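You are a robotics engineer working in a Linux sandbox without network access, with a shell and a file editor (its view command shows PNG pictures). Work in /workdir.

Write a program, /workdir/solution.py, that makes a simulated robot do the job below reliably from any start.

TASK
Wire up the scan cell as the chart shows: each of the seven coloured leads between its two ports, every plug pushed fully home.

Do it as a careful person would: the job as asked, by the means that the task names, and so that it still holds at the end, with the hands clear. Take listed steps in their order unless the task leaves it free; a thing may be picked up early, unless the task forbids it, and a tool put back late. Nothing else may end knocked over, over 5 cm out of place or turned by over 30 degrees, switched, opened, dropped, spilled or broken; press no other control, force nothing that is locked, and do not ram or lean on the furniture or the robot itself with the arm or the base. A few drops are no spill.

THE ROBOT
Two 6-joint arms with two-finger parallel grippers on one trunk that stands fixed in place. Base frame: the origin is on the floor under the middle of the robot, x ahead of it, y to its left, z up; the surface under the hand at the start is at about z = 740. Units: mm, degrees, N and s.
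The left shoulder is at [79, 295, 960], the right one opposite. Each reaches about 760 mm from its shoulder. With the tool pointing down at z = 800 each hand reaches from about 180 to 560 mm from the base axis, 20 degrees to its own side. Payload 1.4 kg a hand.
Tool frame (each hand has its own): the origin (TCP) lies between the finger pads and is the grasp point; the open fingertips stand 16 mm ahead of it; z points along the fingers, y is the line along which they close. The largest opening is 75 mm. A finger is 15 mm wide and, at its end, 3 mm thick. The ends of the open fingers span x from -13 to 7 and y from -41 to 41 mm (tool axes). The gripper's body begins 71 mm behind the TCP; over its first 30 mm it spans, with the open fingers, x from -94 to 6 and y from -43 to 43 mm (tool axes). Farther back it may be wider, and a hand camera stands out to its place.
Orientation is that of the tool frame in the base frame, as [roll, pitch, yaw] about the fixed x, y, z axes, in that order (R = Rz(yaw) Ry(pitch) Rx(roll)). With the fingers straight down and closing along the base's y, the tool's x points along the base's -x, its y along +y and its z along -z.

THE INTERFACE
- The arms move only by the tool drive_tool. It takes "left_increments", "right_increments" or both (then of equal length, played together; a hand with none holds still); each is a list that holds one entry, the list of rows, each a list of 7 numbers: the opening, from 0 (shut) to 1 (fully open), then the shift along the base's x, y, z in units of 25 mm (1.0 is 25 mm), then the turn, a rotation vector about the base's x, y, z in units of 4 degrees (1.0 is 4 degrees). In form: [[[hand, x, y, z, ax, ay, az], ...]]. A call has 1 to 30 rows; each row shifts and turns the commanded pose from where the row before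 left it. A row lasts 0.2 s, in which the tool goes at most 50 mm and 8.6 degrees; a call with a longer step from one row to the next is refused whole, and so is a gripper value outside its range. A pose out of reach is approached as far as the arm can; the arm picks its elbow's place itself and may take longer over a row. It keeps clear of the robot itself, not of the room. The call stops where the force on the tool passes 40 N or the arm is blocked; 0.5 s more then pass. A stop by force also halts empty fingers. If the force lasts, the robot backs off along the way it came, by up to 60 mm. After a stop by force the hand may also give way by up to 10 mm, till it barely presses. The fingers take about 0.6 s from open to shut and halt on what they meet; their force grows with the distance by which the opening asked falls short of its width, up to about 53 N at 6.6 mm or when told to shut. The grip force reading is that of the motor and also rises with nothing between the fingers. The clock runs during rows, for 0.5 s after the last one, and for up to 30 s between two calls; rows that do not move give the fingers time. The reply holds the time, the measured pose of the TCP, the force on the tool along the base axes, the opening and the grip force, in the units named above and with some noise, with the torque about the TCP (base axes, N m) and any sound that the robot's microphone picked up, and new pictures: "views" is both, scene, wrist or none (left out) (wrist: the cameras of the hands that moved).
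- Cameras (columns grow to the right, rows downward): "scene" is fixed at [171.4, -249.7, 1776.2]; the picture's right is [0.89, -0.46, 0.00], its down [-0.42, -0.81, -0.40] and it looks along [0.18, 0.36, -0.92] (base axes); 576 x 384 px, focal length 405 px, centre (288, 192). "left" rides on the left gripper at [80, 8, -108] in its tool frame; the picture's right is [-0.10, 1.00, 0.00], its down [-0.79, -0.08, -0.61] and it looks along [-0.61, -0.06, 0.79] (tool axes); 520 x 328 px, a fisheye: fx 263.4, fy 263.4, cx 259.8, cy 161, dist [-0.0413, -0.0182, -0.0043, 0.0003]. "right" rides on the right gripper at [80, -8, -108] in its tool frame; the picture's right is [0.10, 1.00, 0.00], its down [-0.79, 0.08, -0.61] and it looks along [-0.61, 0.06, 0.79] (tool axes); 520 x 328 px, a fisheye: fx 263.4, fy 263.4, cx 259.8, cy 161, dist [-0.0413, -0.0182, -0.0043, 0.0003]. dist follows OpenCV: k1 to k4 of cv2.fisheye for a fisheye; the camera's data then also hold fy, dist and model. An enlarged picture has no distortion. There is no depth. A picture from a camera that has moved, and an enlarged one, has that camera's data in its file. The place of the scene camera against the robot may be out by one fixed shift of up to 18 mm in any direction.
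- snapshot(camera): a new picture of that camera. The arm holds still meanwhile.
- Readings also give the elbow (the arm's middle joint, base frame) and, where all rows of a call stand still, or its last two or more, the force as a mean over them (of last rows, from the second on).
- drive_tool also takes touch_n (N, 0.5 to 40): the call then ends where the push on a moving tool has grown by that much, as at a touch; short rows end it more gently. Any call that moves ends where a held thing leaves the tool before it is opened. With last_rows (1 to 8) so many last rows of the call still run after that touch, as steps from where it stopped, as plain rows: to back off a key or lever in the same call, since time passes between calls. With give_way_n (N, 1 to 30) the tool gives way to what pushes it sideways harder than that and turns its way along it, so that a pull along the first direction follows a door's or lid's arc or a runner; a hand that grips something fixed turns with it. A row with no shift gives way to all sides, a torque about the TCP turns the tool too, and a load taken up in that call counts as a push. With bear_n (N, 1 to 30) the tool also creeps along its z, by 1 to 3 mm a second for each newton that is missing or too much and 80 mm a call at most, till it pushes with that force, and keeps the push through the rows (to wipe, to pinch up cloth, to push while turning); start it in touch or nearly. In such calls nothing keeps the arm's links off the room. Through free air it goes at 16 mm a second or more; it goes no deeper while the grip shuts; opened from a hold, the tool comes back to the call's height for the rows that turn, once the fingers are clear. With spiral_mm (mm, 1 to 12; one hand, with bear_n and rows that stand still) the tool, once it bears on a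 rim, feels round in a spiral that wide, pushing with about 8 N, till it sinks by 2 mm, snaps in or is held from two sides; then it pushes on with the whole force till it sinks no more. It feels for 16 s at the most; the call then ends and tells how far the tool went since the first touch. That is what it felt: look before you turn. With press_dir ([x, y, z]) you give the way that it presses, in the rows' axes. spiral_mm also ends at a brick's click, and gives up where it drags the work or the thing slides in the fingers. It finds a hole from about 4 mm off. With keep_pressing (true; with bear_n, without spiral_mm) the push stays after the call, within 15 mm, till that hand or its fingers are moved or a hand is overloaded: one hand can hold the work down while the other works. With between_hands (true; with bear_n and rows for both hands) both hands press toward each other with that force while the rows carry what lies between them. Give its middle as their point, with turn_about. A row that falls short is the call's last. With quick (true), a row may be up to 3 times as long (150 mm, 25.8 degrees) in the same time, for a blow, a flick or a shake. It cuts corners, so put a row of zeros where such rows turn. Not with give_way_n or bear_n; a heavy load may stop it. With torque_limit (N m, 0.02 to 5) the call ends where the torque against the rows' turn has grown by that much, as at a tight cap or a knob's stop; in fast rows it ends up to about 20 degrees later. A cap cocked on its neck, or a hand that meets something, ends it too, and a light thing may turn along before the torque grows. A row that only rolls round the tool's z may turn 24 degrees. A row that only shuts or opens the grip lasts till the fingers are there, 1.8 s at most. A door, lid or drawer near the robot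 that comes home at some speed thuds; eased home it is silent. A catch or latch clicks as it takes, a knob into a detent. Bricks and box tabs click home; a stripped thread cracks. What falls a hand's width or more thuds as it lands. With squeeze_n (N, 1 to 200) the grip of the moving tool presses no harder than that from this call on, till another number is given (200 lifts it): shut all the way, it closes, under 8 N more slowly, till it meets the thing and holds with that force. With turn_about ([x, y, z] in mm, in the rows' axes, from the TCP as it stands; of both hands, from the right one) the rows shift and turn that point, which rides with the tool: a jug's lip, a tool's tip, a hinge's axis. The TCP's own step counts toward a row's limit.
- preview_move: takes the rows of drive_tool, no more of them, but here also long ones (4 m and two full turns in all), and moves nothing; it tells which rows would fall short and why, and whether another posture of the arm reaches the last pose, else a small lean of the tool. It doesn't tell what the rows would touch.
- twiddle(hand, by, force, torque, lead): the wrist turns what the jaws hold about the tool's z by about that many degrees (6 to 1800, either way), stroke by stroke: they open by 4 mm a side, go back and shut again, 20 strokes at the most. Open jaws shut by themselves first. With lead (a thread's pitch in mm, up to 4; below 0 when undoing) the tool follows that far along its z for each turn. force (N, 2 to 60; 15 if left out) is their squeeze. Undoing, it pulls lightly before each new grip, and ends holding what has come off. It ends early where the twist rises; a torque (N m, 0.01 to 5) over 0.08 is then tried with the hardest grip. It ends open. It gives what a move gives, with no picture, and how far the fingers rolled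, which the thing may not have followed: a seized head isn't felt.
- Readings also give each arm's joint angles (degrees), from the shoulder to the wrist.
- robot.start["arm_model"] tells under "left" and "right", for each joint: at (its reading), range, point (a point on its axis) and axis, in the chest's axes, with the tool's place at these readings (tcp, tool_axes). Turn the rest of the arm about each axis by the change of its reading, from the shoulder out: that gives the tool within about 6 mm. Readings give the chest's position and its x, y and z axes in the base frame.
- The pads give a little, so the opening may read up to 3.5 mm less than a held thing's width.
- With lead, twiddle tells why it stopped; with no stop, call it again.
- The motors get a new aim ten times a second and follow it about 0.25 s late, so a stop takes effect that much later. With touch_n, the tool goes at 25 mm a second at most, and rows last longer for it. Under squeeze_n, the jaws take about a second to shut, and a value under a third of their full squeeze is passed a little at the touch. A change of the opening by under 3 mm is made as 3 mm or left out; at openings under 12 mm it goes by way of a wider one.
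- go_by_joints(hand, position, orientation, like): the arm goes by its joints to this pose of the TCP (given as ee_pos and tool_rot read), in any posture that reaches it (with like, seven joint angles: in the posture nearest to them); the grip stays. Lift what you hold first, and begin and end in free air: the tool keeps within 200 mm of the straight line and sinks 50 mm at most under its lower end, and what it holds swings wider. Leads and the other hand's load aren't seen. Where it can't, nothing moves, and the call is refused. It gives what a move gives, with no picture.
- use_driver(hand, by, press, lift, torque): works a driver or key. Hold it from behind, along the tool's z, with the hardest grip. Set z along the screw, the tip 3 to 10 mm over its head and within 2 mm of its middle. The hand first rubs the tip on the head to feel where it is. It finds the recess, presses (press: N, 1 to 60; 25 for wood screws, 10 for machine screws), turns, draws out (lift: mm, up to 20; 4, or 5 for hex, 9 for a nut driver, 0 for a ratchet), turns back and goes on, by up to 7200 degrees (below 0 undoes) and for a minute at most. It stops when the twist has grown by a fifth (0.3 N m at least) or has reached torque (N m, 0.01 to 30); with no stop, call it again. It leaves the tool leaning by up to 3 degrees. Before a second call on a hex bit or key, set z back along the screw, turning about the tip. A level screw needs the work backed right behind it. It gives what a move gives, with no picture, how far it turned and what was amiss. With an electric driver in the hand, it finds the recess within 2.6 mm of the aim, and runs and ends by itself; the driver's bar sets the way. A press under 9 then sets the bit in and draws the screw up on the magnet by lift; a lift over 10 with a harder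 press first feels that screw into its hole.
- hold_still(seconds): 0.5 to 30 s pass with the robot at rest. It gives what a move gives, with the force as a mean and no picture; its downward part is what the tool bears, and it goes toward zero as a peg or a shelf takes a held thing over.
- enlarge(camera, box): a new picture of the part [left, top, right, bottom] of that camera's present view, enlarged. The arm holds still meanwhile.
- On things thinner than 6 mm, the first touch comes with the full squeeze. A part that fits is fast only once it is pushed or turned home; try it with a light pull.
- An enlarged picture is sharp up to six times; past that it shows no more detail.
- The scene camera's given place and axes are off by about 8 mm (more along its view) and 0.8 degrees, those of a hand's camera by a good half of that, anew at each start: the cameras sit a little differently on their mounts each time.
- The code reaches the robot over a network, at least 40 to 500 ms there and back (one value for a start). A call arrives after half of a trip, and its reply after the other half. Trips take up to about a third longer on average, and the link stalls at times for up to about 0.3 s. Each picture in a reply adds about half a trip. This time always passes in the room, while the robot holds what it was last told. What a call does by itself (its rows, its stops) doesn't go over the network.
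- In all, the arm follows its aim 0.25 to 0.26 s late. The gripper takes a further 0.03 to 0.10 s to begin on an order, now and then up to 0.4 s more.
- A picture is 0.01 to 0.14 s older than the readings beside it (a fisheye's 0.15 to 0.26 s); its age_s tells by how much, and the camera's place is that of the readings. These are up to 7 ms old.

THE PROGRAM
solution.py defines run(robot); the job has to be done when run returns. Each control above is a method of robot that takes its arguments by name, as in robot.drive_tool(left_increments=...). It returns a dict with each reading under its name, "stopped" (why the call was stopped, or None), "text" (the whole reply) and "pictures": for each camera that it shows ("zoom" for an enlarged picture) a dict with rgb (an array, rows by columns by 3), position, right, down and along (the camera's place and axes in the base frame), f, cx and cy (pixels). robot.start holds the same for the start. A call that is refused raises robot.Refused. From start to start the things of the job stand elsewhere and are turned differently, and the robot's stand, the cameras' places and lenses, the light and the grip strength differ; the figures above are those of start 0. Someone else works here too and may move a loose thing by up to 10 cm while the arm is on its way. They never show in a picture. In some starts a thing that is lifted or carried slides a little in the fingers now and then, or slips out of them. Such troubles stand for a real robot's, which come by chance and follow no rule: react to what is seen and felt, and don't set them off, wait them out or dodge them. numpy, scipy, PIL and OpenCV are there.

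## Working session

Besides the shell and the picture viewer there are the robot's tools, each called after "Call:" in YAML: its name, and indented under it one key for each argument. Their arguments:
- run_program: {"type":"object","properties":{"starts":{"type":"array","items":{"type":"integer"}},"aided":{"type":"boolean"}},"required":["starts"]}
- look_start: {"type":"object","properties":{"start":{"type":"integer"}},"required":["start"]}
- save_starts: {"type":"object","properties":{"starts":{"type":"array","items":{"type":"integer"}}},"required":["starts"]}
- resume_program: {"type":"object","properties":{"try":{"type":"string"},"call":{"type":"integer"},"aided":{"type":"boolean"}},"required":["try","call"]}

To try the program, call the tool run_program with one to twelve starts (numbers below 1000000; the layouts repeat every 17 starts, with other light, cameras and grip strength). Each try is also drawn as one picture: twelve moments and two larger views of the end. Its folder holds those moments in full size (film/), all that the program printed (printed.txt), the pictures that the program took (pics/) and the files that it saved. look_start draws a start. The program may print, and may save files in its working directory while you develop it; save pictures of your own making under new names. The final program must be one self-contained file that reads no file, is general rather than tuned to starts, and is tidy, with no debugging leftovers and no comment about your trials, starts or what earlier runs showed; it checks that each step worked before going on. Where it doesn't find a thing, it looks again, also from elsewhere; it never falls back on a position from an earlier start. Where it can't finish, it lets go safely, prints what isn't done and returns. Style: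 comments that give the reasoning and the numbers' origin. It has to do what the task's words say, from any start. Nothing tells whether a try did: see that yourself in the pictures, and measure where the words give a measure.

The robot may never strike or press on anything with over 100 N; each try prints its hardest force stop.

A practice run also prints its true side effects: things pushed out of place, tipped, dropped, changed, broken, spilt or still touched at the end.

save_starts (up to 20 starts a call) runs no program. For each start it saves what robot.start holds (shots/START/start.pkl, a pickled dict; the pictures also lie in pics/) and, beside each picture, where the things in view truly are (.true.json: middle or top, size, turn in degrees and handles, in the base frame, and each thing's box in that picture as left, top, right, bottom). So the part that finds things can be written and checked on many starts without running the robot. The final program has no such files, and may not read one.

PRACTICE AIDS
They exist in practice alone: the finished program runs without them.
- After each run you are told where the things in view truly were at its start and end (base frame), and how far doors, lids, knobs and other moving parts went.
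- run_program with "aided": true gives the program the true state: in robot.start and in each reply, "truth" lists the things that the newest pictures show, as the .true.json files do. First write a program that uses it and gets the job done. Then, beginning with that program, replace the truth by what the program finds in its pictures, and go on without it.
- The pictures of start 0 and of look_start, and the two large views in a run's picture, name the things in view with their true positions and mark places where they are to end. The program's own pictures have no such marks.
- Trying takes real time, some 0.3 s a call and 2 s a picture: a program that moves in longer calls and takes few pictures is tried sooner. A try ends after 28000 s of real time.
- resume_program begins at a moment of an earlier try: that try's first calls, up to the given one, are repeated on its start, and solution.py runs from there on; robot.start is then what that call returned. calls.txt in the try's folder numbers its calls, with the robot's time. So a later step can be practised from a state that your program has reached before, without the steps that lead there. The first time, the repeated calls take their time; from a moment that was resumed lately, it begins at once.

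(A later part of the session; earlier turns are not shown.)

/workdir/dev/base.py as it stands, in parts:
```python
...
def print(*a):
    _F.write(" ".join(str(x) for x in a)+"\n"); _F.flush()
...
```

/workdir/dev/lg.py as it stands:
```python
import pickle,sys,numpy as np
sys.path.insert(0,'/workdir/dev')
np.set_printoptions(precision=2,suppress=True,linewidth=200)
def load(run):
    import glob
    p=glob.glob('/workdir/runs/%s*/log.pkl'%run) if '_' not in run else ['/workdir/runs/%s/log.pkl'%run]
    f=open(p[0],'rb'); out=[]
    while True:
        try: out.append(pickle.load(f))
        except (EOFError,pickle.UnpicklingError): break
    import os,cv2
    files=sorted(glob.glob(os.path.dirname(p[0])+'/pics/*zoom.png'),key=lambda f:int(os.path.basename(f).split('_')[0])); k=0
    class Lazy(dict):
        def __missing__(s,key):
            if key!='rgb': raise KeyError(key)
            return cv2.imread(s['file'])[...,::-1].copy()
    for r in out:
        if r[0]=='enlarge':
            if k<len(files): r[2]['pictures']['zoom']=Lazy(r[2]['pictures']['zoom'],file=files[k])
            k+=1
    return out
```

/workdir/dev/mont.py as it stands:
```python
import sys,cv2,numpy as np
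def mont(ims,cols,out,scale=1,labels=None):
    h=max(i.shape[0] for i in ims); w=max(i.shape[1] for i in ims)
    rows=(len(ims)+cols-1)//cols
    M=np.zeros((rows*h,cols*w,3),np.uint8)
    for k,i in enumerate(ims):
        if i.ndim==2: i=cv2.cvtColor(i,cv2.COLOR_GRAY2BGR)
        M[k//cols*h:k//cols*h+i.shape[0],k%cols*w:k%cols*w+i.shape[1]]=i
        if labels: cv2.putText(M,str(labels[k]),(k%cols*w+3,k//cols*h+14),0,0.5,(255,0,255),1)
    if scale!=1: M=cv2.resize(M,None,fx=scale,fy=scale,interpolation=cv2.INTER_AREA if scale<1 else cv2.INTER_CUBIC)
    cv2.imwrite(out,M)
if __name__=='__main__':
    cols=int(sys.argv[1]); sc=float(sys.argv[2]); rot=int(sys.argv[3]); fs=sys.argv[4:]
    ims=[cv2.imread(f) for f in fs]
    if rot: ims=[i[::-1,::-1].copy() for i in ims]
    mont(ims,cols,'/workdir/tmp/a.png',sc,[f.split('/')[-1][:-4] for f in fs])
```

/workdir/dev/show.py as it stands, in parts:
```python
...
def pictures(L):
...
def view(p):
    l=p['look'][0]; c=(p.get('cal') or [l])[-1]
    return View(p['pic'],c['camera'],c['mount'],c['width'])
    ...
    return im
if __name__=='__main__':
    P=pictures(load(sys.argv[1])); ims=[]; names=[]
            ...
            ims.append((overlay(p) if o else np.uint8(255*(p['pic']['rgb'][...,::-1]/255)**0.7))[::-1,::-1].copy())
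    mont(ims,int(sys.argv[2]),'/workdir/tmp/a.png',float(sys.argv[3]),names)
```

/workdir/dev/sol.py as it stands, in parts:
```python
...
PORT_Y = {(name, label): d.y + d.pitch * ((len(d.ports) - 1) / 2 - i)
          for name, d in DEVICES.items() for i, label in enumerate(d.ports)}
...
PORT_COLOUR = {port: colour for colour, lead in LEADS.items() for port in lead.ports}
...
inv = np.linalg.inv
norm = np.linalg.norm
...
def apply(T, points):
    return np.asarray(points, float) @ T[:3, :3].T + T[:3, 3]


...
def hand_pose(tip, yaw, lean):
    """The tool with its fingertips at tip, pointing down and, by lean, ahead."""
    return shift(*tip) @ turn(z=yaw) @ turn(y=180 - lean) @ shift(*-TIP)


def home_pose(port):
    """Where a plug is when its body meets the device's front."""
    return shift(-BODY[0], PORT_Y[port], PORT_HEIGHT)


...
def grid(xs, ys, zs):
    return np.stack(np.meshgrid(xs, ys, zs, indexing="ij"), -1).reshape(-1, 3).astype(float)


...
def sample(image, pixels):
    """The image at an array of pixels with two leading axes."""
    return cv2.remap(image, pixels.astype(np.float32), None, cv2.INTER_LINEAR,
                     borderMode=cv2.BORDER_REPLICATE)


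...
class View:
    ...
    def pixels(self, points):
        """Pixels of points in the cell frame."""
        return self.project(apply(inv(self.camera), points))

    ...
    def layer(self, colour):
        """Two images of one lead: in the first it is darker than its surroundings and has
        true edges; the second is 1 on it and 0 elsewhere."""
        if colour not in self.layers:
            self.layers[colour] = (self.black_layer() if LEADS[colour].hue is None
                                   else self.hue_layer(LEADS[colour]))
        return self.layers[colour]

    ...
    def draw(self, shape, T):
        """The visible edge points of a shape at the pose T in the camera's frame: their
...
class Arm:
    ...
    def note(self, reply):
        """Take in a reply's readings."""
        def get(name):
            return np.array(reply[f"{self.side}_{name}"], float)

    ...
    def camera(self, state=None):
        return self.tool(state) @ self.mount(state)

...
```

Call:
run_program:
  starts: [1,2,3,5,6,8,9,10,12,13,14,15]
  aided: true

```text
start 1: the program ran to its end; ended at 136 s after 86 calls; force stops 0; side effects: none; picture: runs/012_start1/film.png
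truly, at the start (base frame, mm): blue lead middle [347.0, 294.0, 743.0]; blue plug middle [479.0, 283.0, 746.0], turned -104.0 degrees; blue plug middle [469.0, 242.0, 746.0], turned -104.0 degrees; yellow lead middle [330.0, -98.0, 744.0]; yellow plug middle [451.0, -41.0, 746.0], turned -73.0 degrees; yellow plug middle [460.0, -83.0, 746.0], turned -77.0 degrees; green lead middle [347.0, 397.0, 743.0]; green plug middle [479.0, 378.0, 746.0], turned -107.0 degrees; green plug middle [466.0, 338.0, 746.0], turned -107.0 degrees; orange lead middle [367.0, 136.0, 743.0]; orange plug middle [490.0, 185.0, 746.0], turned -77.0 degrees; orange plug middle [499.0, 144.0, 746.0], turned -77.0 degrees; purple lead middle [373.0, -283.0, 743.0]; purple plug middle [500.0, -255.0, 746.0], turned -87.0 degrees; purple plug middle [502.0, -297.0, 746.0], turned -87.0 degrees; red lead middle [308.0, 55.0, 743.0]
truly, at the end (base frame, mm): blue lead middle [347.0, 294.0, 743.0]; blue plug middle [479.0, 283.0, 746.0], turned -104.0 degrees; blue plug middle [469.0, 242.0, 746.0], turned -104.0 degrees; yellow lead middle [330.0, -98.0, 744.0]; yellow plug middle [451.0, -41.0, 746.0], turned -73.0 degrees; yellow plug middle [460.0, -83.0, 746.0], turned -77.0 degrees; green lead middle [347.0, 397.0, 743.0]; green plug middle [479.0, 378.0, 746.0], turned -107.0 degrees; green plug middle [466.0, 338.0, 746.0], turned -107.0 degrees; orange lead middle [367.0, 136.0, 743.0]; orange plug middle [490.0, 185.0, 746.0], turned -77.0 degrees; orange plug middle [499.0, 144.0, 746.0], turned -77.0 degrees; purple lead middle [373.0, -283.0, 743.0]; purple plug middle [500.0, -255.0, 746.0], turned -87.0 degrees; purple plug middle [502.0, -297.0, 746.0], turned -87.0 degrees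; red lead middle [308.0, 55.0, 743.0]

start 2: the program ran to its end; ended at 123 s after 86 calls; force stops 0; side effects: none; picture: runs/012_start2/film.png
truly, at the start (base frame, mm): blue lead middle [376.0, 196.0, 743.0]; blue plug middle [488.0, 266.0, 746.0], turned -67.0 degrees; blue plug middle [505.0, 227.0, 746.0], turned -67.0 degrees; yellow lead middle [331.0, -77.0, 743.0]; yellow plug middle [459.0, -42.0, 746.0], turned -84.0 degrees; yellow plug middle [463.0, -84.0, 746.0], turned -84.0 degrees; green lead middle [346.0, 452.0, 743.0]; green plug middle [477.0, 429.0, 746.0], turned -109.0 degrees; green plug middle [463.0, 389.0, 746.0], turned -109.0 degrees; orange lead middle [375.0, 140.0, 745.0]; orange plug middle [511.0, 165.0, 746.0], turned -86.0 degrees; orange plug middle [496.0, 140.0, 746.0], turned -75.0 degrees; purple lead middle [294.0, -294.0, 743.0]; purple plug middle [419.0, -260.0, 746.0], turned -84.0 degrees; purple plug middle [424.0, -302.0, 746.0], turned -84.0 degrees; red lead middle [381.0, 105.0, 746.0]
truly, at the end (base frame, mm): blue lead middle [376.0, 196.0, 743.0]; blue plug middle [488.0, 266.0, 746.0], turned -67.0 degrees; blue plug middle [505.0, 227.0, 746.0], turned -67.0 degrees; yellow lead middle [331.0, -77.0, 743.0]; yellow plug middle [459.0, -42.0, 746.0], turned -84.0 degrees; yellow plug middle [463.0, -84.0, 746.0], turned -84.0 degrees; green lead middle [346.0, 452.0, 743.0]; green plug middle [477.0, 429.0, 746.0], turned -109.0 degrees; green plug middle [463.0, 389.0, 746.0], turned -109.0 degrees; orange lead middle [375.0, 140.0, 745.0]; orange plug middle [511.0, 165.0, 746.0], turned -86.0 degrees; orange plug middle [496.0, 140.0, 746.0], turned -75.0 degrees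; purple lead middle [294.0, -294.0, 743.0]; purple plug middle [419.0, -260.0, 746.0], turned -84.0 degrees; purple plug middle [424.0, -302.0, 746.0], turned -84.0 degrees; red lead middle [381.0, 105.0, 746.0]

start 3: the program ran to its end; ended at 135 s after 86 calls; force stops 0; side effects: none; picture: runs/012_start3/film.png
truly, at the start (base frame, mm): blue lead middle [374.0, 143.0, 743.0]; blue plug middle [471.0, 233.0, 746.0], turned -56.0 degrees; blue plug middle [494.0, 198.0, 746.0], turned -57.0 degrees; yellow lead middle [356.0, -42.0, 743.0]; yellow plug middle [478.0, -101.0, 746.0], turned -126.0 degrees; yellow plug middle [449.0, -132.0, 746.0], turned -119.0 degrees; green lead middle [317.0, 315.0, 743.0]; green plug middle [448.0, 338.0, 746.0], turned -89.0 degrees; green plug middle [449.0, 296.0, 746.0], turned -89.0 degrees; orange lead middle [301.0, 84.0, 744.0]; orange plug middle [428.0, 111.0, 747.0], turned -88.0 degrees; orange plug middle [434.0, 69.0, 746.0], turned -88.0 degrees; purple lead middle [294.0, -296.0, 743.0]; purple plug middle [424.0, -333.0, 746.0], turned -110.0 degrees; purple plug middle [397.0, -363.0, 746.0], turned -108.0 degrees; red lead middle [342.0, -17.0, 745.0]
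truly, at the end (base frame, mm): blue lead middle [374.0, 143.0, 743.0]; blue plug middle [471.0, 233.0, 746.0], turned -56.0 degrees; blue plug middle [494.0, 198.0, 746.0], turned -57.0 degrees; yellow lead middle [356.0, -42.0, 743.0]; yellow plug middle [478.0, -101.0, 746.0], turned -126.0 degrees; yellow plug middle [449.0, -132.0, 746.0], turned -119.0 degrees; green lead middle [317.0, 315.0, 743.0]; green plug middle [448.0, 338.0, 746.0], turned -89.0 degrees; green plug middle [449.0, 296.0, 746.0], turned -89.0 degrees; orange lead middle [301.0, 84.0, 744.0]; orange plug middle [428.0, 111.0, 747.0], turned -88.0 degrees; orange plug middle [434.0, 69.0, 746.0], turned -88.0 degrees; purple lead middle [294.0, -296.0, 743.0]; purple plug middle [424.0, -333.0, 746.0], turned -110.0 degrees; purple plug middle [397.0, -363.0, 746.0], turned -108.0 degrees; red lead middle [342.0, -17.0, 745.0]

start 5: the program ran to its end; ended at 131 s after 86 calls; force stops 0; side effects: none; picture: runs/012_start5/film.png
truly, at the start (base frame, mm): blue lead middle [345.0, 201.0, 743.0]; blue plug middle [477.0, 211.0, 746.0], turned -95.0 degrees; blue plug middle [474.0, 169.0, 746.0], turned -95.0 degrees; yellow lead middle [381.0, -147.0, 743.0]; yellow plug middle [512.0, -130.0, 746.0], turned -92.0 degrees; yellow plug middle [511.0, -172.0, 746.0], turned -92.0 degrees; green lead middle [342.0, 273.0, 743.0]; green plug middle [470.0, 309.0, 746.0], turned -84.0 degrees; green plug middle [474.0, 267.0, 746.0], turned -84.0 degrees; orange lead middle [363.0, 113.0, 743.0]; orange plug middle [494.0, 130.0, 746.0], turned -92.0 degrees; orange plug middle [493.0, 88.0, 746.0], turned -92.0 degrees; purple lead middle [371.0, -344.0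, 743.0]; purple plug middle [500.0, -336.0, 746.0], turned -96.0 degrees; purple plug middle [496.0, -378.0, 746.0], turned -96.0 degrees; red lead middle [342.0, -23.0, 743.0]
truly, at the end (base frame, mm): blue lead middle [345.0, 201.0, 743.0]; blue plug middle [477.0, 211.0, 746.0], turned -95.0 degrees; blue plug middle [474.0, 169.0, 746.0], turned -95.0 degrees; yellow lead middle [381.0, -147.0, 743.0]; yellow plug middle [512.0, -130.0, 746.0], turned -92.0 degrees; yellow plug middle [511.0, -172.0, 746.0], turned -92.0 degrees; green lead middle [342.0, 273.0, 743.0]; green plug middle [470.0, 309.0, 746.0], turned -84.0 degrees; green plug middle [474.0, 267.0, 746.0], turned -84.0 degrees; orange lead middle [363.0, 113.0, 743.0]; orange plug middle [494.0, 130.0, 746.0], turned -92.0 degrees; orange plug middle [493.0, 88.0, 746.0], turned -92.0 degrees; purple lead middle [371.0, -344.0, 743.0]; purple plug middle [500.0, -336.0, 746.0], turned -96.0 degrees; purple plug middle [496.0, -378.0, 746.0], turned -96.0 degrees; red lead middle [342.0, -23.0, 743.0]

start 6: the program ran to its end; ended at 125 s after 86 calls; force stops 0; side effects: none; picture: runs/012_start6/film.png
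truly, at the start (base frame, mm): blue lead middle [371.0, 262.0, 744.0]; blue plug middle [497.0, 263.0, 746.0], turned -101.0 degrees; blue plug middle [502.0, 223.0, 746.0], turned -99.0 degrees; yellow lead middle [298.0, -38.0, 743.0]; yellow plug middle [430.0, -28.0, 746.0], turned -95.0 degrees; yellow plug middle [426.0, -70.0, 746.0], turned -95.0 degrees; green lead middle [321.0, 314.0, 744.0]; green plug middle [442.0, 375.0, 746.0], turned -72.0 degrees; green plug middle [449.0, 335.0, 746.0], turned -71.0 degrees; orange lead middle [382.0, 98.0, 743.0]; orange plug middle [498.0, 161.0, 746.0], turned -71.0 degrees; orange plug middle [512.0, 122.0, 746.0], turned -71.0 degrees; purple lead middle [340.0, -391.0, 743.0]; purple plug middle [434.0, -301.0, 746.0], turned -56.0 degrees; purple plug middle [458.0, -336.0, 746.0], turned -56.0 degrees; red lead middle [378.0, -21.0, 744.0]
truly, at the end (base frame, mm): blue lead middle [371.0, 262.0, 744.0]; blue plug middle [497.0, 263.0, 746.0], turned -101.0 degrees; blue plug middle [502.0, 223.0, 746.0], turned -99.0 degrees; yellow lead middle [298.0, -38.0, 743.0]; yellow plug middle [430.0, -28.0, 746.0], turned -95.0 degrees; yellow plug middle [426.0, -70.0, 746.0], turned -95.0 degrees; green lead middle [321.0, 314.0, 744.0]; green plug middle [442.0, 375.0, 746.0], turned -72.0 degrees; green plug middle [449.0, 335.0, 746.0], turned -71.0 degrees; orange lead middle [382.0, 98.0, 743.0]; orange plug middle [498.0, 161.0, 746.0], turned -71.0 degrees; orange plug middle [512.0, 122.0, 746.0], turned -71.0 degrees; purple lead middle [340.0, -391.0, 743.0]; purple plug middle [434.0, -301.0, 746.0], turned -56.0 degrees; purple plug middle [458.0, -336.0, 746.0], turned -56.0 degrees; red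 lead middle [378.0, -21.0, 744.0]

start 8: the program ran to its end; ended at 152 s after 86 calls; force stops 0; side effects: none; picture: runs/012_start8/film.png
truly, at the start (base frame, mm): blue lead middle [284.0, 209.0, 743.0]; blue plug middle [401.0, 270.0, 746.0], turned -72.0 degrees; blue plug middle [414.0, 230.0, 746.0], turned -72.0 degrees; yellow lead middle [370.0, -33.0, 743.0]; yellow plug middle [500.0, -6.0, 746.0], turned -88.0 degrees; yellow plug middle [502.0, -48.0, 746.0], turned -88.0 degrees; green lead middle [309.0, 312.0, 743.0]; green plug middle [418.0, 387.0, 746.0], turned -64.0 degrees; green plug middle [436.0, 349.0, 746.0], turned -64.0 degrees; orange lead middle [382.0, 212.0, 747.0]; orange plug middle [501.0, 157.0, 746.0], turned -125.0 degrees; orange plug middle [477.0, 122.0, 746.0], turned -125.0 degrees; purple lead middle [277.0, -322.0, 743.0]; purple plug middle [382.0, -245.0, 746.0], turned -63.0 degrees; purple plug middle [401.0, -283.0, 746.0], turned -63.0 degrees; red lead middle [357.0, 34.0, 743.0]
truly, at the end (base frame, mm): blue lead middle [284.0, 209.0, 743.0]; blue plug middle [401.0, 270.0, 746.0], turned -72.0 degrees; blue plug middle [414.0, 230.0, 746.0], turned -72.0 degrees; yellow lead middle [370.0, -33.0, 743.0]; yellow plug middle [500.0, -6.0, 746.0], turned -88.0 degrees; yellow plug middle [502.0, -48.0, 746.0], turned -88.0 degrees; green lead middle [309.0, 312.0, 743.0]; green plug middle [418.0, 387.0, 746.0], turned -64.0 degrees; green plug middle [436.0, 349.0, 746.0], turned -64.0 degrees; orange lead middle [382.0, 212.0, 747.0]; orange plug middle [501.0, 157.0, 746.0], turned -125.0 degrees; orange plug middle [477.0, 122.0, 746.0], turned -125.0 degrees;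 purple lead middle [277.0, -322.0, 743.0]; purple plug middle [382.0, -245.0, 746.0], turned -63.0 degrees; purple plug middle [401.0, -283.0, 746.0], turned -63.0 degrees; red lead middle [357.0, 34.0, 743.0]

start 9: the program ran to its end; ended at 130 s after 86 calls; force stops 0; side effects: none; picture: runs/012_start9/film.png
truly, at the start (base frame, mm): blue lead middle [331.0, 305.0, 743.0]; blue plug middle [446.0, 370.0, 746.0], turned -69.0 degrees; blue plug middle [460.0, 331.0, 746.0], turned -69.0 degrees; yellow lead middle [379.0, -94.0, 746.0]; yellow plug middle [486.0, -22.0, 746.0], turned -63.0 degrees; yellow plug middle [506.0, -60.0, 746.0], turned -63.0 degrees; green lead middle [376.0, 479.0, 743.0]; green plug middle [508.0, 493.0, 746.0], turned -93.0 degrees; green plug middle [506.0, 451.0, 746.0], turned -93.0 degrees; orange lead middle [326.0, 202.0, 744.0]; orange plug middle [442.0, 264.0, 746.0], turned -72.0 degrees; orange plug middle [456.0, 225.0, 746.0], turned -69.0 degrees; purple lead middle [313.0, -228.0, 743.0]; purple plug middle [440.0, -202.0, 746.0], turned -88.0 degrees; purple plug middle [442.0, -244.0, 746.0], turned -88.0 degrees; red lead middle [313.0, 213.0, 745.0]
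truly, at the end (base frame, mm): blue lead middle [331.0, 305.0, 743.0]; blue plug middle [446.0, 370.0, 746.0], turned -69.0 degrees; blue plug middle [460.0, 331.0, 746.0], turned -69.0 degrees; yellow lead middle [379.0, -94.0, 746.0]; yellow plug middle [486.0, -22.0, 746.0], turned -63.0 degrees; yellow plug middle [506.0, -60.0, 746.0], turned -63.0 degrees; green lead middle [376.0, 479.0, 743.0]; green plug middle [508.0, 493.0, 746.0], turned -93.0 degrees; green plug middle [506.0, 451.0, 746.0], turned -93.0 degrees; orange lead middle [326.0, 202.0, 744.0]; orange plug middle [442.0, 264.0, 746.0], turned -72.0 degrees; orange plug middle [456.0, 225.0, 746.0], turned -69.0 degrees; purple lead middle [313.0, -228.0, 743.0]; purple plug middle [440.0, -202.0, 746.0], turned -88.0 degrees; purple plug middle [442.0, -244.0, 746.0], turned -88.0 degrees; red lead middle [313.0, 213.0, 745.0]

start 10: the program ran to its end; ended at 143 s after 86 calls; force stops 0; side effects: none; picture: runs/012_start10/film.png
truly, at the start (base frame, mm): blue lead middle [323.0, 151.0, 743.0]; blue plug middle [435.0, 221.0, 746.0], turned -67.0 degrees; blue plug middle [451.0, 182.0, 746.0], turned -67.0 degrees; yellow lead middle [347.0, -223.0, 743.0]; yellow plug middle [452.0, -142.0, 746.0], turned -62.0 degrees; yellow plug middle [472.0, -179.0, 746.0], turned -62.0 degrees; green lead middle [377.0, 289.0, 743.0]; green plug middle [500.0, 338.0, 746.0], turned -78.0 degrees; green plug middle [509.0, 297.0, 746.0], turned -78.0 degrees; orange lead middle [358.0, 34.0, 743.0]; orange plug middle [487.0, 59.0, 746.0], turned -88.0 degrees; orange plug middle [489.0, 17.0, 746.0], turned -88.0 degrees; purple lead middle [364.0, -423.0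, 743.0]; purple plug middle [492.0, -402.0, 746.0], turned -90.0 degrees; purple plug middle [492.0, -444.0, 746.0], turned -90.0 degrees; red lead middle [330.0, -144.0, 743.0]
truly, at the end (base frame, mm): blue lead middle [323.0, 151.0, 743.0]; blue plug middle [435.0, 221.0, 746.0], turned -67.0 degrees; blue plug middle [451.0, 182.0, 746.0], turned -67.0 degrees; yellow lead middle [347.0, -223.0, 743.0]; yellow plug middle [452.0, -142.0, 746.0], turned -62.0 degrees; yellow plug middle [472.0, -179.0, 746.0], turned -62.0 degrees; green lead middle [377.0, 289.0, 743.0]; green plug middle [500.0, 338.0, 746.0], turned -78.0 degrees; green plug middle [509.0, 297.0, 746.0], turned -78.0 degrees; orange lead middle [358.0, 34.0, 743.0]; orange plug middle [487.0, 59.0, 746.0], turned -88.0 degrees; orange plug middle [489.0, 17.0, 746.0], turned -88.0 degrees; purple lead middle [364.0, -423.0, 743.0]; purple plug middle [492.0, -402.0, 746.0], turned -90.0 degrees; purple plug middle [492.0, -444.0, 746.0], turned -90.0 degrees; red lead middle [330.0, -144.0, 743.0]

start 12: the program ran to its end; ended at 131 s after 86 calls; force stops 0; side effects: none; picture: runs/012_start12/film.png
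truly, at the start (base frame, mm): blue lead middle [300.0, 189.0, 743.0]; blue plug middle [431.0, 172.0, 746.0], turned -106.0 degrees; blue plug middle [419.0, 132.0, 746.0], turned -106.0 degrees; yellow lead middle [315.0, -116.0, 744.0]; yellow plug middle [436.0, -161.0, 746.0], turned -118.0 degrees; yellow plug middle [422.0, -197.0, 746.0], turned -122.0 degrees; green lead middle [368.0, 257.0, 743.0]; green plug middle [494.0, 299.0, 746.0], turned -81.0 degrees; green plug middle [501.0, 258.0, 746.0], turned -81.0 degrees; orange lead middle [304.0, 13.0, 743.0]; orange plug middle [418.0, 79.0, 746.0], turned -67.0 degrees; orange plug middle [434.0, 40.0, 746.0], turned -70.0 degrees; purple lead middle [307.0, -397.0, 743.0]; purple plug middle [437.0, -392.0, 746.0], turned -97.0 degrees; purple plug middle [432.0, -434.0, 746.0], turned -97.0 degrees; red lead middle [319.0, -53.0, 743.0]
truly, at the end (base frame, mm): blue lead middle [300.0, 189.0, 743.0]; blue plug middle [431.0, 172.0, 746.0], turned -106.0 degrees; blue plug middle [419.0, 132.0, 746.0], turned -106.0 degrees; yellow lead middle [315.0, -116.0, 744.0]; yellow plug middle [436.0, -161.0, 746.0], turned -118.0 degrees; yellow plug middle [422.0, -197.0, 746.0], turned -122.0 degrees; green lead middle [368.0, 257.0, 743.0]; green plug middle [494.0, 299.0, 746.0], turned -81.0 degrees; green plug middle [501.0, 258.0, 746.0], turned -81.0 degrees; orange lead middle [304.0, 13.0, 743.0]; orange plug middle [418.0, 79.0, 746.0], turned -67.0 degrees; orange plug middle [434.0, 40.0, 746.0], turned -70.0 degrees; purple lead middle [307.0, -397.0, 743.0]; purple plug middle [437.0, -392.0, 746.0], turned -97.0 degrees; purple plug middle [432.0, -434.0, 746.0], turned -97.0 degrees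; red lead middle [319.0, -53.0, 743.0]

start 13: the program ran to its end; ended at 132 s after 86 calls; force stops 0; side effects: none; picture: runs/012_start13/film.png
truly, at the start (base frame, mm): blue lead middle [379.0, 333.0, 744.0]; blue plug middle [509.0, 298.0, 746.0], turned -117.0 degrees; blue plug middle [483.0, 253.0, 746.0], turned -113.0 degrees; yellow lead middle [328.0, -66.0, 743.0]; yellow plug middle [459.0, -47.0, 746.0], turned -91.0 degrees; yellow plug middle [458.0, -89.0, 746.0], turned -91.0 degrees; green lead middle [334.0, 313.0, 743.0]; green plug middle [438.0, 398.0, 747.0], turned -60.0 degrees; green plug middle [456.0, 361.0, 747.0], turned -59.0 degrees; orange lead middle [292.0, 131.0, 743.0]; orange plug middle [430.0, 148.0, 746.0], turned -84.0 degrees; orange plug middle [413.0, 113.0, 746.0], turned -82.0 degrees; purple lead middle [376.0, -279.0, 743.0]; purple plug middle [498.0, -321.0, 746.0], turned -118.0 degrees; purple plug middle [478.0, -358.0, 746.0], turned -118.0 degrees; red lead middle [348.0, 52.0, 743.0]
truly, at the end (base frame, mm): blue lead middle [379.0, 333.0, 744.0]; blue plug middle [509.0, 298.0, 746.0], turned -117.0 degrees; blue plug middle [483.0, 253.0, 746.0], turned -113.0 degrees; yellow lead middle [328.0, -66.0, 743.0]; yellow plug middle [459.0, -47.0, 746.0], turned -91.0 degrees; yellow plug middle [458.0, -89.0, 746.0], turned -91.0 degrees; green lead middle [334.0, 313.0, 743.0]; green plug middle [438.0, 398.0, 747.0], turned -60.0 degrees; green plug middle [456.0, 361.0, 747.0], turned -59.0 degrees; orange lead middle [292.0, 131.0, 743.0]; orange plug middle [430.0, 148.0, 746.0], turned -84.0 degrees; orange plug middle [413.0, 113.0, 746.0], turned -82.0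 degrees; purple lead middle [376.0, -279.0, 743.0]; purple plug middle [498.0, -321.0, 746.0], turned -118.0 degrees; purple plug middle [478.0, -358.0, 746.0], turned -118.0 degrees; red lead middle [348.0, 52.0, 743.0]

start 14: the program ran to its end; ended at 123 s after 86 calls; force stops 0; side effects: none; picture: runs/012_start14/film.png
truly, at the start (base frame, mm): blue lead middle [365.0, 224.0, 743.0]; blue plug middle [486.0, 170.0, 746.0], turned -123.0 degrees; blue plug middle [463.0, 135.0, 746.0], turned -123.0 degrees; yellow lead middle [275.0, -112.0, 743.0]; yellow plug middle [407.0, -116.0, 746.0], turned -101.0 degrees; yellow plug middle [399.0, -157.0, 746.0], turned -101.0 degrees; green lead middle [340.0, 312.0, 743.0]; green plug middle [469.0, 281.0, 746.0], turned -113.0 degrees; green plug middle [452.0, 242.0, 746.0], turned -113.0 degrees; orange lead middle [379.0, 20.0, 743.0]; orange plug middle [496.0, 82.0, 746.0], turned -71.0 degrees; orange plug middle [510.0, 42.0, 746.0], turned -71.0 degrees; purple lead middle [280.0, -312.0, 743.0]; purple plug middle [406.0, -341.0, 746.0], turned -112.0 degrees; purple plug middle [391.0, -380.0, 746.0], turned -112.0 degrees; red lead middle [382.0, -111.0, 743.0]
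truly, at the end (base frame, mm): blue lead middle [365.0, 224.0, 743.0]; blue plug middle [486.0, 170.0, 746.0], turned -123.0 degrees; blue plug middle [463.0, 135.0, 746.0], turned -123.0 degrees; yellow lead middle [275.0, -112.0, 743.0]; yellow plug middle [407.0, -116.0, 746.0], turned -101.0 degrees; yellow plug middle [399.0, -157.0, 746.0], turned -101.0 degrees; green lead middle [340.0, 312.0, 743.0]; green plug middle [469.0, 281.0, 746.0], turned -113.0 degrees; green plug middle [452.0, 242.0, 746.0], turned -113.0 degrees; orange lead middle [379.0, 20.0, 743.0]; orange plug middle [496.0, 82.0, 746.0], turned -71.0 degrees; orange plug middle [510.0, 42.0, 746.0], turned -71.0 degrees; purple lead middle [280.0, -312.0, 743.0]; purple plug middle [406.0, -341.0, 746.0], turned -112.0 degrees; purple plug middle [391.0, -380.0, 746.0], turned -112.0 degrees; red lead middle [382.0, -111.0, 743.0]

start 15: the program ran to its end; ended at 112 s after 86 calls; force stops 0; side effects: none; picture: runs/012_start15/film.png
truly, at the start (base frame, mm): blue lead middle [348.0, 297.0, 743.0]; blue plug middle [482.0, 310.0, 746.0], turned -103.0 degrees; blue plug middle [472.0, 269.0, 746.0], turned -103.0 degrees; yellow lead middle [306.0, -43.0, 743.0]; yellow plug middle [437.0, -23.0, 746.0], turned -90.0 degrees; yellow plug middle [436.0, -65.0, 746.0], turned -90.0 degrees; green lead middle [260.0, 424.0, 742.0]; green plug middle [379.0, 365.0, 746.0], turned -126.0 degrees; green plug middle [354.0, 331.0, 746.0], turned -126.0 degrees; orange lead middle [346.0, 184.0, 743.0]; orange plug middle [478.0, 186.0, 746.0], turned -98.0 degrees; orange plug middle [472.0, 145.0, 746.0], turned -98.0 degrees; purple lead middle [332.0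, -334.0, 743.0]; purple plug middle [439.0, -260.0, 746.0], turned -65.0 degrees; purple plug middle [457.0, -298.0, 746.0], turned -65.0 degrees; red lead middle [322.0, 65.0, 743.0]
truly, at the end (base frame, mm): blue lead middle [348.0, 297.0, 743.0]; blue plug middle [482.0, 310.0, 746.0], turned -103.0 degrees; blue plug middle [472.0, 269.0, 746.0], turned -103.0 degrees; yellow lead middle [306.0, -43.0, 743.0]; yellow plug middle [437.0, -23.0, 746.0], turned -90.0 degrees; yellow plug middle [436.0, -65.0, 746.0], turned -90.0 degrees; green lead middle [260.0, 424.0, 742.0]; green plug middle [379.0, 365.0, 746.0], turned -126.0 degrees; green plug middle [354.0, 331.0, 746.0], turned -126.0 degrees; orange lead middle [346.0, 184.0, 743.0]; orange plug middle [478.0, 186.0, 746.0], turned -98.0 degrees; orange plug middle [472.0, 145.0, 746.0], turned -98.0 degrees; purple lead middle [332.0, -334.0, 743.0]; purple plug middle [439.0, -260.0, 746.0], turned -65.0 degrees; purple plug middle [457.0, -298.0, 746.0], turned -65.0 degrees; red lead middle [322.0, 65.0, 743.0]
```

```bash
cd /workdir/dev; cat > j3.py <<'E'
from lg import *
from sol import *
import glob
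np.set_printoptions(precision=1,floatmode='fixed')
N=inv(hand_pose((-7,0,-3.5),0,30))@[28,0,0,1]
tot={}
for d in sorted(glob.glob('../runs/012_*')):
    run=d.split('/')[-1]; L=load(run); notes=[r[2] for r in L if r[0]=='note' and 's' in r[2]]
    line=run[9:]+' '+[l for l in open(d+'/out.txt') if ' arm ' in l][0].split('d')[0].split('arm')[1]
    for s in range(6):
        e=np.array([((n['read']-n['aim'])@N)[:3] for n in notes if n['s']==s]); tot.setdefault(s,[]).append(np.diff(e,axis=0))
        line+=' %s'%np.sqrt((np.diff(e,axis=0)**2).mean(0))[1:]
    for s in (11,12,13):
        e=np.array([((n['read']-m['read'])@N)[:3] for m,n in zip(notes,notes[1:]) if n['s']==s]); tot.setdefault(s,[]).append(e)
        line+=' |%s'%e.mean(0)
    print(line)
for s in tot:
    e=np.vstack(tot[s]); print(s,e.mean(0).round(2).tolist(),e.std(0).round(2).tolist())
print([r[2].get('truth',[None])[:2] for r in L if r[0]=='enlarge'][8]); print([r[2].get('truth') is None for r in L if r[0]=='drive_tool'][:12])
E
python3 j3.py
```

```text
1  left 60  [1.3 1.1] [2.3 1.0] [0.8 0.9] [0.7 0.4] [0.8 1.3] [1.6 1.5] |[ 4.8 -0.1  0.3] |[ 5.6 -1.8  0.8] |[ 4.9 -0.6 -0.2]
10  right -274  [0.3 2.0] [1.1 1.4] [0.9 1.4] [0.7 0.4] [1.3 0.9] [0.4 1.3] |[4.7 0.2 0.3] |[6.3 0.8 1.2] |[6.0 0.1 0.7]
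12  right -100  [1.3 1.9] [1.1 0.8] [0.4 0.4] [0.5 0.7] [0.5 1.2] [0.7 1.8] |[4.9 0.4 0.6] |[5.7 1.0 1.0] |[5.7 1.0 1.4]
13  left 60  [1.4 1.7] [2.2 1.1] [1.0 0.7] [1.0 0.7] [1.4 0.8] [1.1 2.1] |[ 4.7  0.2 -0.0] |[ 5.4 -0.9  0.7] |[ 5.8 -1.0  1.0]
14  left 195  [1.5 2.1] [1.7 0.8] [0.8 0.5] [0.9 0.8] [0.7 0.4] [1.1 2.0] |[ 4.9 -0.5  0.2] |[ 5.2 -0.6  0.8] |[ 5.6 -0.6  0.6]
15  left 331  [1.5 1.2] [0.9 0.7] [0.7 0.6] [0.5 0.6] [0.5 0.2] [1.1 2.4] |[5.1 0.1 0.5] |[5.3 0.6 0.7] |[5.2 0.8 0.6]
2  right -274  [1.7 2.7] [1.3 1.2] [0.6 0.5] [0.4 0.5] [0.4 0.6] [1.0 0.8] |[5.3 0.2 0.5] |[5.3 0.7 0.3] |[6.0 0.6 0.8]
3  right -100  [1.2 1.8] [1.3 0.5] [1.0 0.6] [0.4 0.3] [0.6 0.4] [1.4 1.6] |[4.4 0.3 0.4] |[5.2 1.0 0.8] |[5.6 1.1 1.2]
5  right -274  [1.1 1.2] [0.9 0.6] [1.0 1.1] [0.6 0.6] [1.2 1.2] [1.2 1.1] |[4.6 0.3 0.9] |[5.7 0.5 0.3] |[5.5 0.0 1.1]
6  left 331  [0.8 1.4] [1.3 0.9] [0.8 0.9] [0.8 0.5] [1.6 0.6] [0.9 1.2] |[4.6 0.1 0.3] |[6.7 0.7 1.4] |[5.2 1.1 0.1]
8  left 60  [1.3 3.0] [1.7 0.9] [0.6 1.0] [0.6 0.5] [1.6 0.9] [1.4 2.4] |[ 4.7 -0.1  0.4] |[ 6.1 -0.8  0.6] |[ 4.6 -0.8  0.1]
9  right -100  [1.4 3.3] [2.2 1.6] [1.1 1.2] [1.1 1.6] [1.0 1.2] [2.5 2.6] |[4.1 0.3 0.1] |[ 4.6  1.2 -0.2] |[6.0 2.3 1.1]
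0 [0.15, -0.02, -0.17] [2.02, 1.28, 2.06]
1 [-0.04, 0.0, -0.01] [1.35, 1.57, 1.01]
2 [0.01, -0.02, -0.02] [1.17, 0.82, 0.87]
3 [-0.06, -0.01, 0.01] [0.96, 0.72, 0.71]
4 [0.02, 0.06, -0.0] [0.83, 1.07, 0.88]
5 [0.08, -0.03, 0.02] [1.62, 1.31, 1.82]
11 [4.73, 0.12, 0.37] [0.92, 0.57, 0.63]
12 [5.6, 0.2, 0.69] [1.08, 1.1, 0.78]
13 [5.51, 0.35, 0.71] [0.88, 1.03, 0.68]
[{'name': 'blue lead', 'centre': [331.0, 305.0, 743.0], 'corners': [[250.0, 260.0, 742.0], [437.0, 323.0, 746.0], [423.0, 362.0, 746.0], [241.0, 290.0, 742.0]], 'top_z': 746.0}, {'name': 'blue plug', 'centre': [446.0, 370.0, 746.0], 'size': [16.0, 13.0, 53.0], 'yaw': -69.0, 'tilt': 90, 'foot_top_z': [740.0, 753.0]}]
[False, False, False, False, False, False, False, False, False, False, False, False]
```

```bash
cd /workdir/dev; cat > top.py <<'E'
# top.py cols scale run[:k,k,..] ... : top-down picture of surveys (k = index of the survey; a-b ranges)
from show import *
def ortho(P,note,s=0.5):
    xs=np.arange(30,-370,-1/s); ys=np.arange(480,-560,-1/s); pts=grid(xs,ys,4).reshape(len(xs),len(ys),3)
    out=np.zeros((len(xs),len(ys),3),np.uint8); best=np.full(out.shape[:2],1e9)
    for n in note['views']:
        v=view(P[n]); px=v.pixels(pts); d=np.where(sample(v.free,px)>0,norm(pts-v.camera[:3,3],axis=2),2e9)
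        im=np.uint8(255*np.clip(sample(v.rgb,px)/np.percentile(v.grey,90)*.9,0,1)**.7)[...,::-1]; m=d<best; out[m]=im[m]; best[m]=d[m]
    for p in note['loose']:
        a,b=[(int((480-q[1])*s),int((30-q[0])*s)) for q in apply(p[1],[(0,0,0),(32,0,0)])]; cv2.line(out,a,b,(255,0,255),1,cv2.LINE_AA)
    for port,y in PORT_Y.items():
        c=dict(blue=(255,80,0),yellow=(0,230,230),green=(0,180,0),orange=(0,128,255),purple=(200,0,160),red=(0,0,255),black=(0,0,0))[PORT_COLOUR[port]]
        cv2.circle(out,(int((480-y)*s),6),5,(255,255,255),-1); cv2.circle(out,(int((480-y)*s),6),4,c,-1 if port in note['seated'] else 2)
    return out
if __name__=='__main__':
    ims=[];names=[]
    for a in sys.argv[3:]:
        run,_,ks=a.partition(':'); L=load(run); P=pictures(L); notes=[r for r in L if r[0]=='note' and 'views' in r[2]]
        ks=[j for k in (ks or '0').split(',') for j in ([len(notes)-1] if k=='e' else range(int(k.split('-')[0]),int(k.split('-')[-1])+1))]
        for k in ks:
            if k<len(notes): ims.append(ortho(P,notes[k][2],float(sys.argv[2]))); names.append('%s:%d@%d'%(run[9:],k,notes[k][1]))
    for im,n in zip(ims,names): cv2.putText(im,n,(2,im.shape[0]-4),0,.45,(255,0,255),1); im[-1]=255; im[:,-1]=255
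    mont(ims,int(sys.argv[1]),'/workdir/tmp/a.png',1,['']*len(ims))
E
python3 top.py 3 0.55 $(cd ../runs; ls -d 012_*); grep -h SURVEY ../runs/012_*/out.txt | awk '{print NF-3}' | xargs
```

```text
14 14 14 14 14 14 14 14 14 14 14 13
```

View /workdir/tmp/a.png

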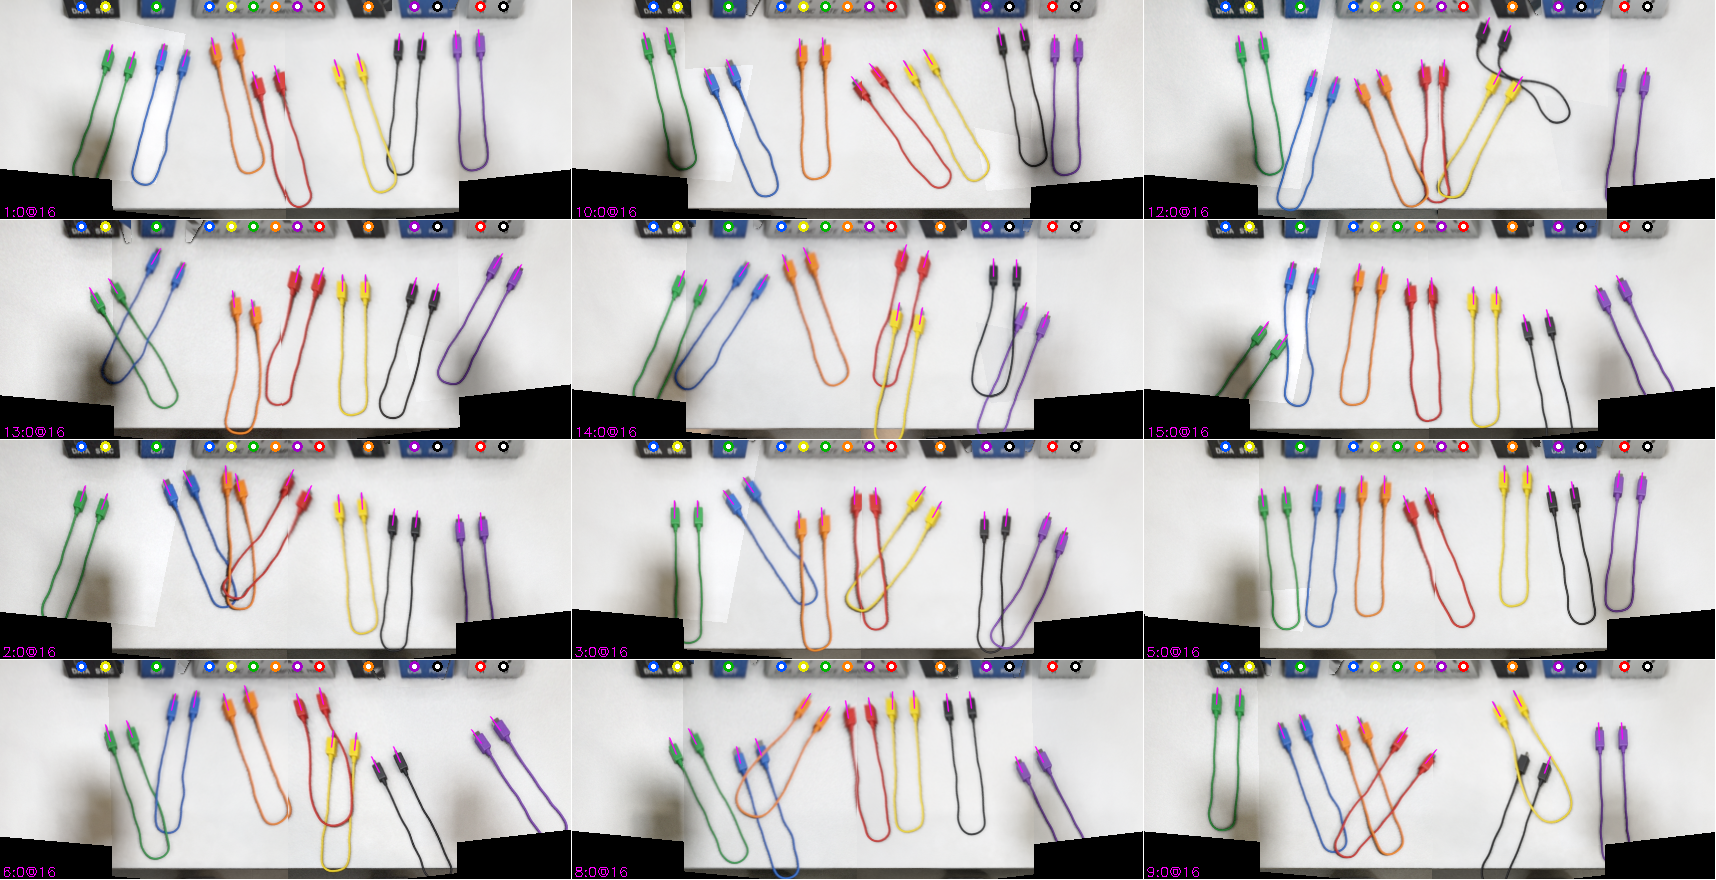

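```bash
cd /workdir
cd dev; python3 - <<'E'
from lg import *
import re,collections
c=collections.Counter()
for run in ('011_start109','011_start113','011_start0'):
    for r in load(run):
        if r[0]=='drive_tool':
            for l in r[2]['text'].split('\n'):
                if not l.startswith(('left_','right_','chest','time_s')): c[(bool(r[2]['stopped']),re.sub(r'-?\d+(\.\d+)?','#',l).replace('left','right')[:420])]+=1
for k,v in c.most_common(): print(v,k)
E
grep -h SEATED ../runs/011_*/out.txt | cut -c1-60 | xargs -d'\n'
```

```text
835 (False, "right joints allow a turn about the tool's z of: [#, #]")
637 (False, 'stops so far: #, the hardest at # N')
136 (False, 'stops so far: #')
42 (True, "right joints allow a turn about the tool's z of: [#, #]")
39 (True, 'stops so far: #, the hardest at # N')
24 (True, 'stopped in row # (right hand): the force on the tool passed its limit at # N (the readings are from after the stop); the commanded pose is now the measured one')
20 (False, 'right hand out of reach, approached as far as the arm can: row # (row #: joint # at its end (# is at the shoulder); short by # mm and # degrees)')
17 (False, 'heard: snap')
15 (False, "right hand out of reach, approached as far as the arm can: row # (row #: the arm can't take that pose from this posture; short by # mm and # degrees)")
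12 (True, 'stopped in row # (right hand): the arm was blocked; the commanded pose is now the measured one')
6 (True, 'stopped in row # (right hand): the arm was blocked (hand on something outside); the commanded pose is now the measured one')
3 (True, 'stops so far: #')
2 (True, 'heard: snap')
1 (True, 'heard: pop')
1 (False, 'heard: thud')
54    SEATED [ 1.5  0.7 -0.9 -0.3 -0.1  0.0] 89    SEATED [ 1.0  0.4 -0.3 -1.3 -0.1  0.1] 167    SEATED [ 1.7  0.7 -0.7 -0.3 -0.3  0.7] 203    SEATED [ 2.4  0.4 -0.9  0.5 -0.4 -0.3] 60    SEATED [ 3.3 -0.4 -1.8  0.3  0.3  0.4] 86    SEATED [ 3.3 -0.1 -1.7  0.0  0.9 -0.4] 112    SEATED [ 0.1  0.3 -0.0 -0.1 -0.2 -0.1] 422    SEATED [ 0.0  0.2 -0.1 -0.0 -0.1  0.3] 458    SEATED [ 1.8 -0.5 -1.0 -1.2 -0.5  0.2] 486    SEATED [ 2.0 -0.5 -1.7  0.4 -2.3  0.4] 589    SEATED [-1.0 -0.4 -2.4 -0.2 21.7  0.4] 619    SEATED [-4.9 -0.0 -2.5 -0.1 22.6 -0.8] 655    SEATED [-0.3  0.2 -3.9  0.3 18.7 -0.6] 72    SEATED [ 1.8 -0.2 -0.7  0.4 -0.2 -0.4] 133    SEATED [ 1.5  0.1 -4.8  0.4 22.4 -0.6] 177    SEATED [ 2.9 -0.1 -1.4  0.5  0.5 -0.3] 313    SEATED [-2.8  0.0 -3.3 -0.0 24.0 -0.5] 347    SEATED [ 1.2 -0.9 -0.4 -0.3 -0.2 -0.4] 442    SEATED [ 0.0 -0.2 -0.7  0.6 -0.8 -0.6]
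```

```bash
cd /workdir/dev; cat > h1.py <<'E'
from show import *
import glob
def seated(pat):
    for d in sorted(glob.glob('../runs/'+pat)):
        run=d.split('/')[-1]; P=pictures(load(run)); port=None
        for l in open(d+'/out.txt'):
            if 'CHOSE' in l: port=eval(l[l.index('('):l.index(')')+1])
            if 'SEATED' in l: yield run,int(l.split()[0]),port,P[int(l.split()[0])]
def crop(v,T,im,r=95):
    u,w=v.pixels(T[:3,3]).astype(int); return cv2.getRectSubPix(im,(2*r-30,2*r+20),(float(u),float(w-10)))[::-1,::-1].copy()
if __name__=='__main__':
    ims=[];names=[]
    for run,n,port,p in seated('011_*'):
        v=view(p); T=home_pose(port); im=np.uint8(255*(p['pic']['rgb'][...,::-1]/255)**0.6)
        a,b=v.layer(PORT_COLOUR[port]); a=cv2.cvtColor(np.uint8(np.clip(-a*150 if a.max()<=0 else 255-a*100,0,255)),8)
        for u,w in np.round(v.draw(plug_shape,inv(v.camera)@T)[1]).astype(int): im[w,u]=a[w,u]=(0,255,0)
        ims.append(np.hstack([crop(v,T,im),crop(v,T,a)])); names.append(run[9:]+':%d'%n)
    mont(ims,5,'/workdir/tmp/a.png',1,names)
E
python3 h1.py
```

```text
(no output)
```

View /workdir/tmp/a.png

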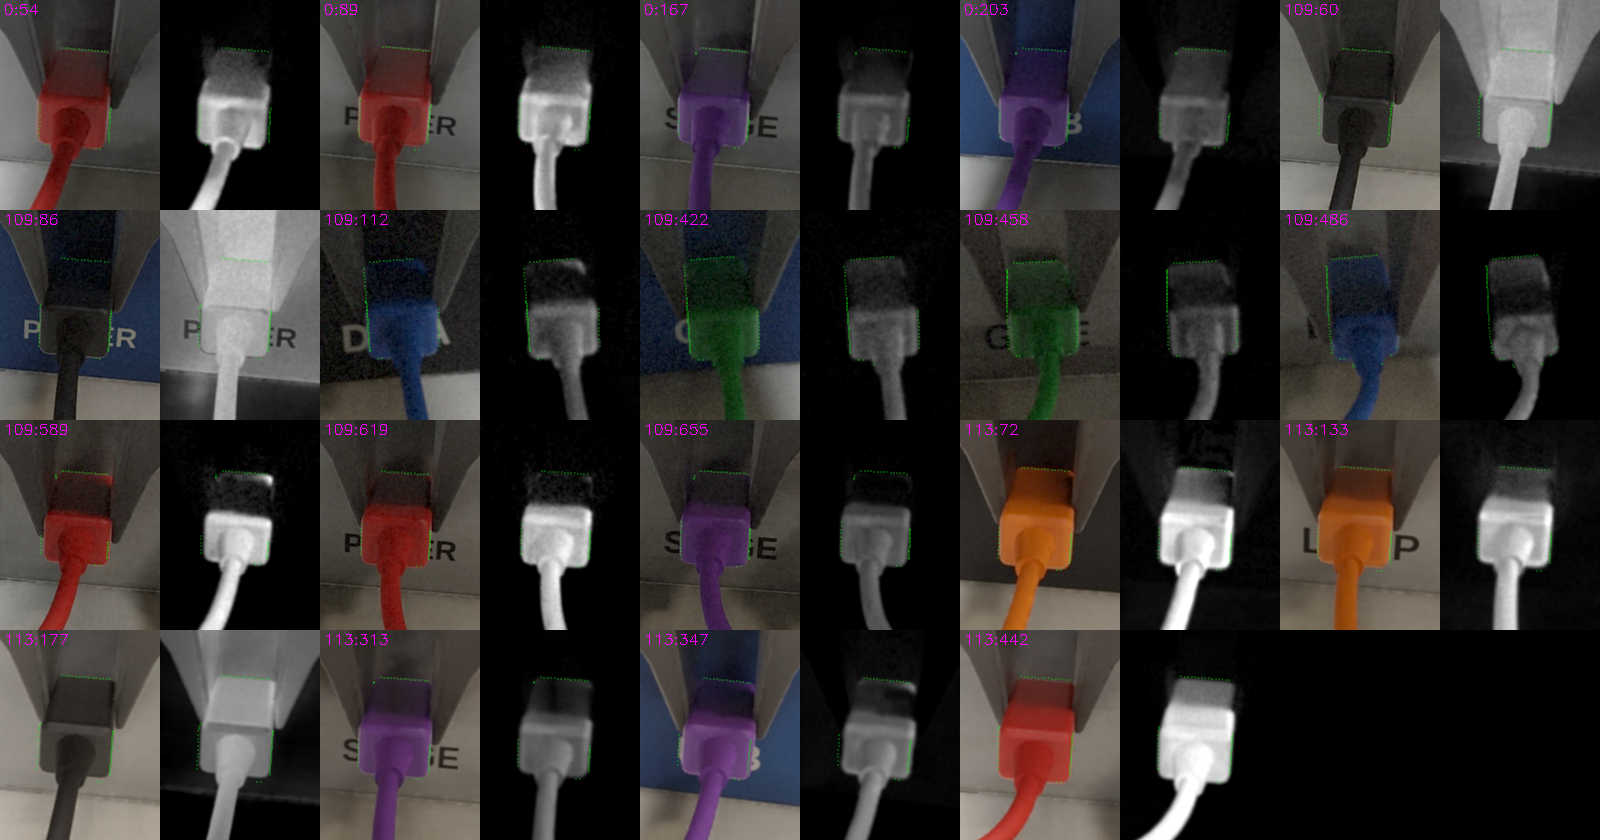

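```bash
cd /workdir; python3 - <<'E'
import cv2,glob,numpy as np
fs=sorted(glob.glob('runs/011_start113/film/*.png')); ims=[cv2.imread(f) for f in fs]; print(ims[0].shape)
cv2.imwrite('tmp/a.png',np.hstack([ims[i] for i in (2,6)]))
E
```

```text
(400, 640, 3)
```

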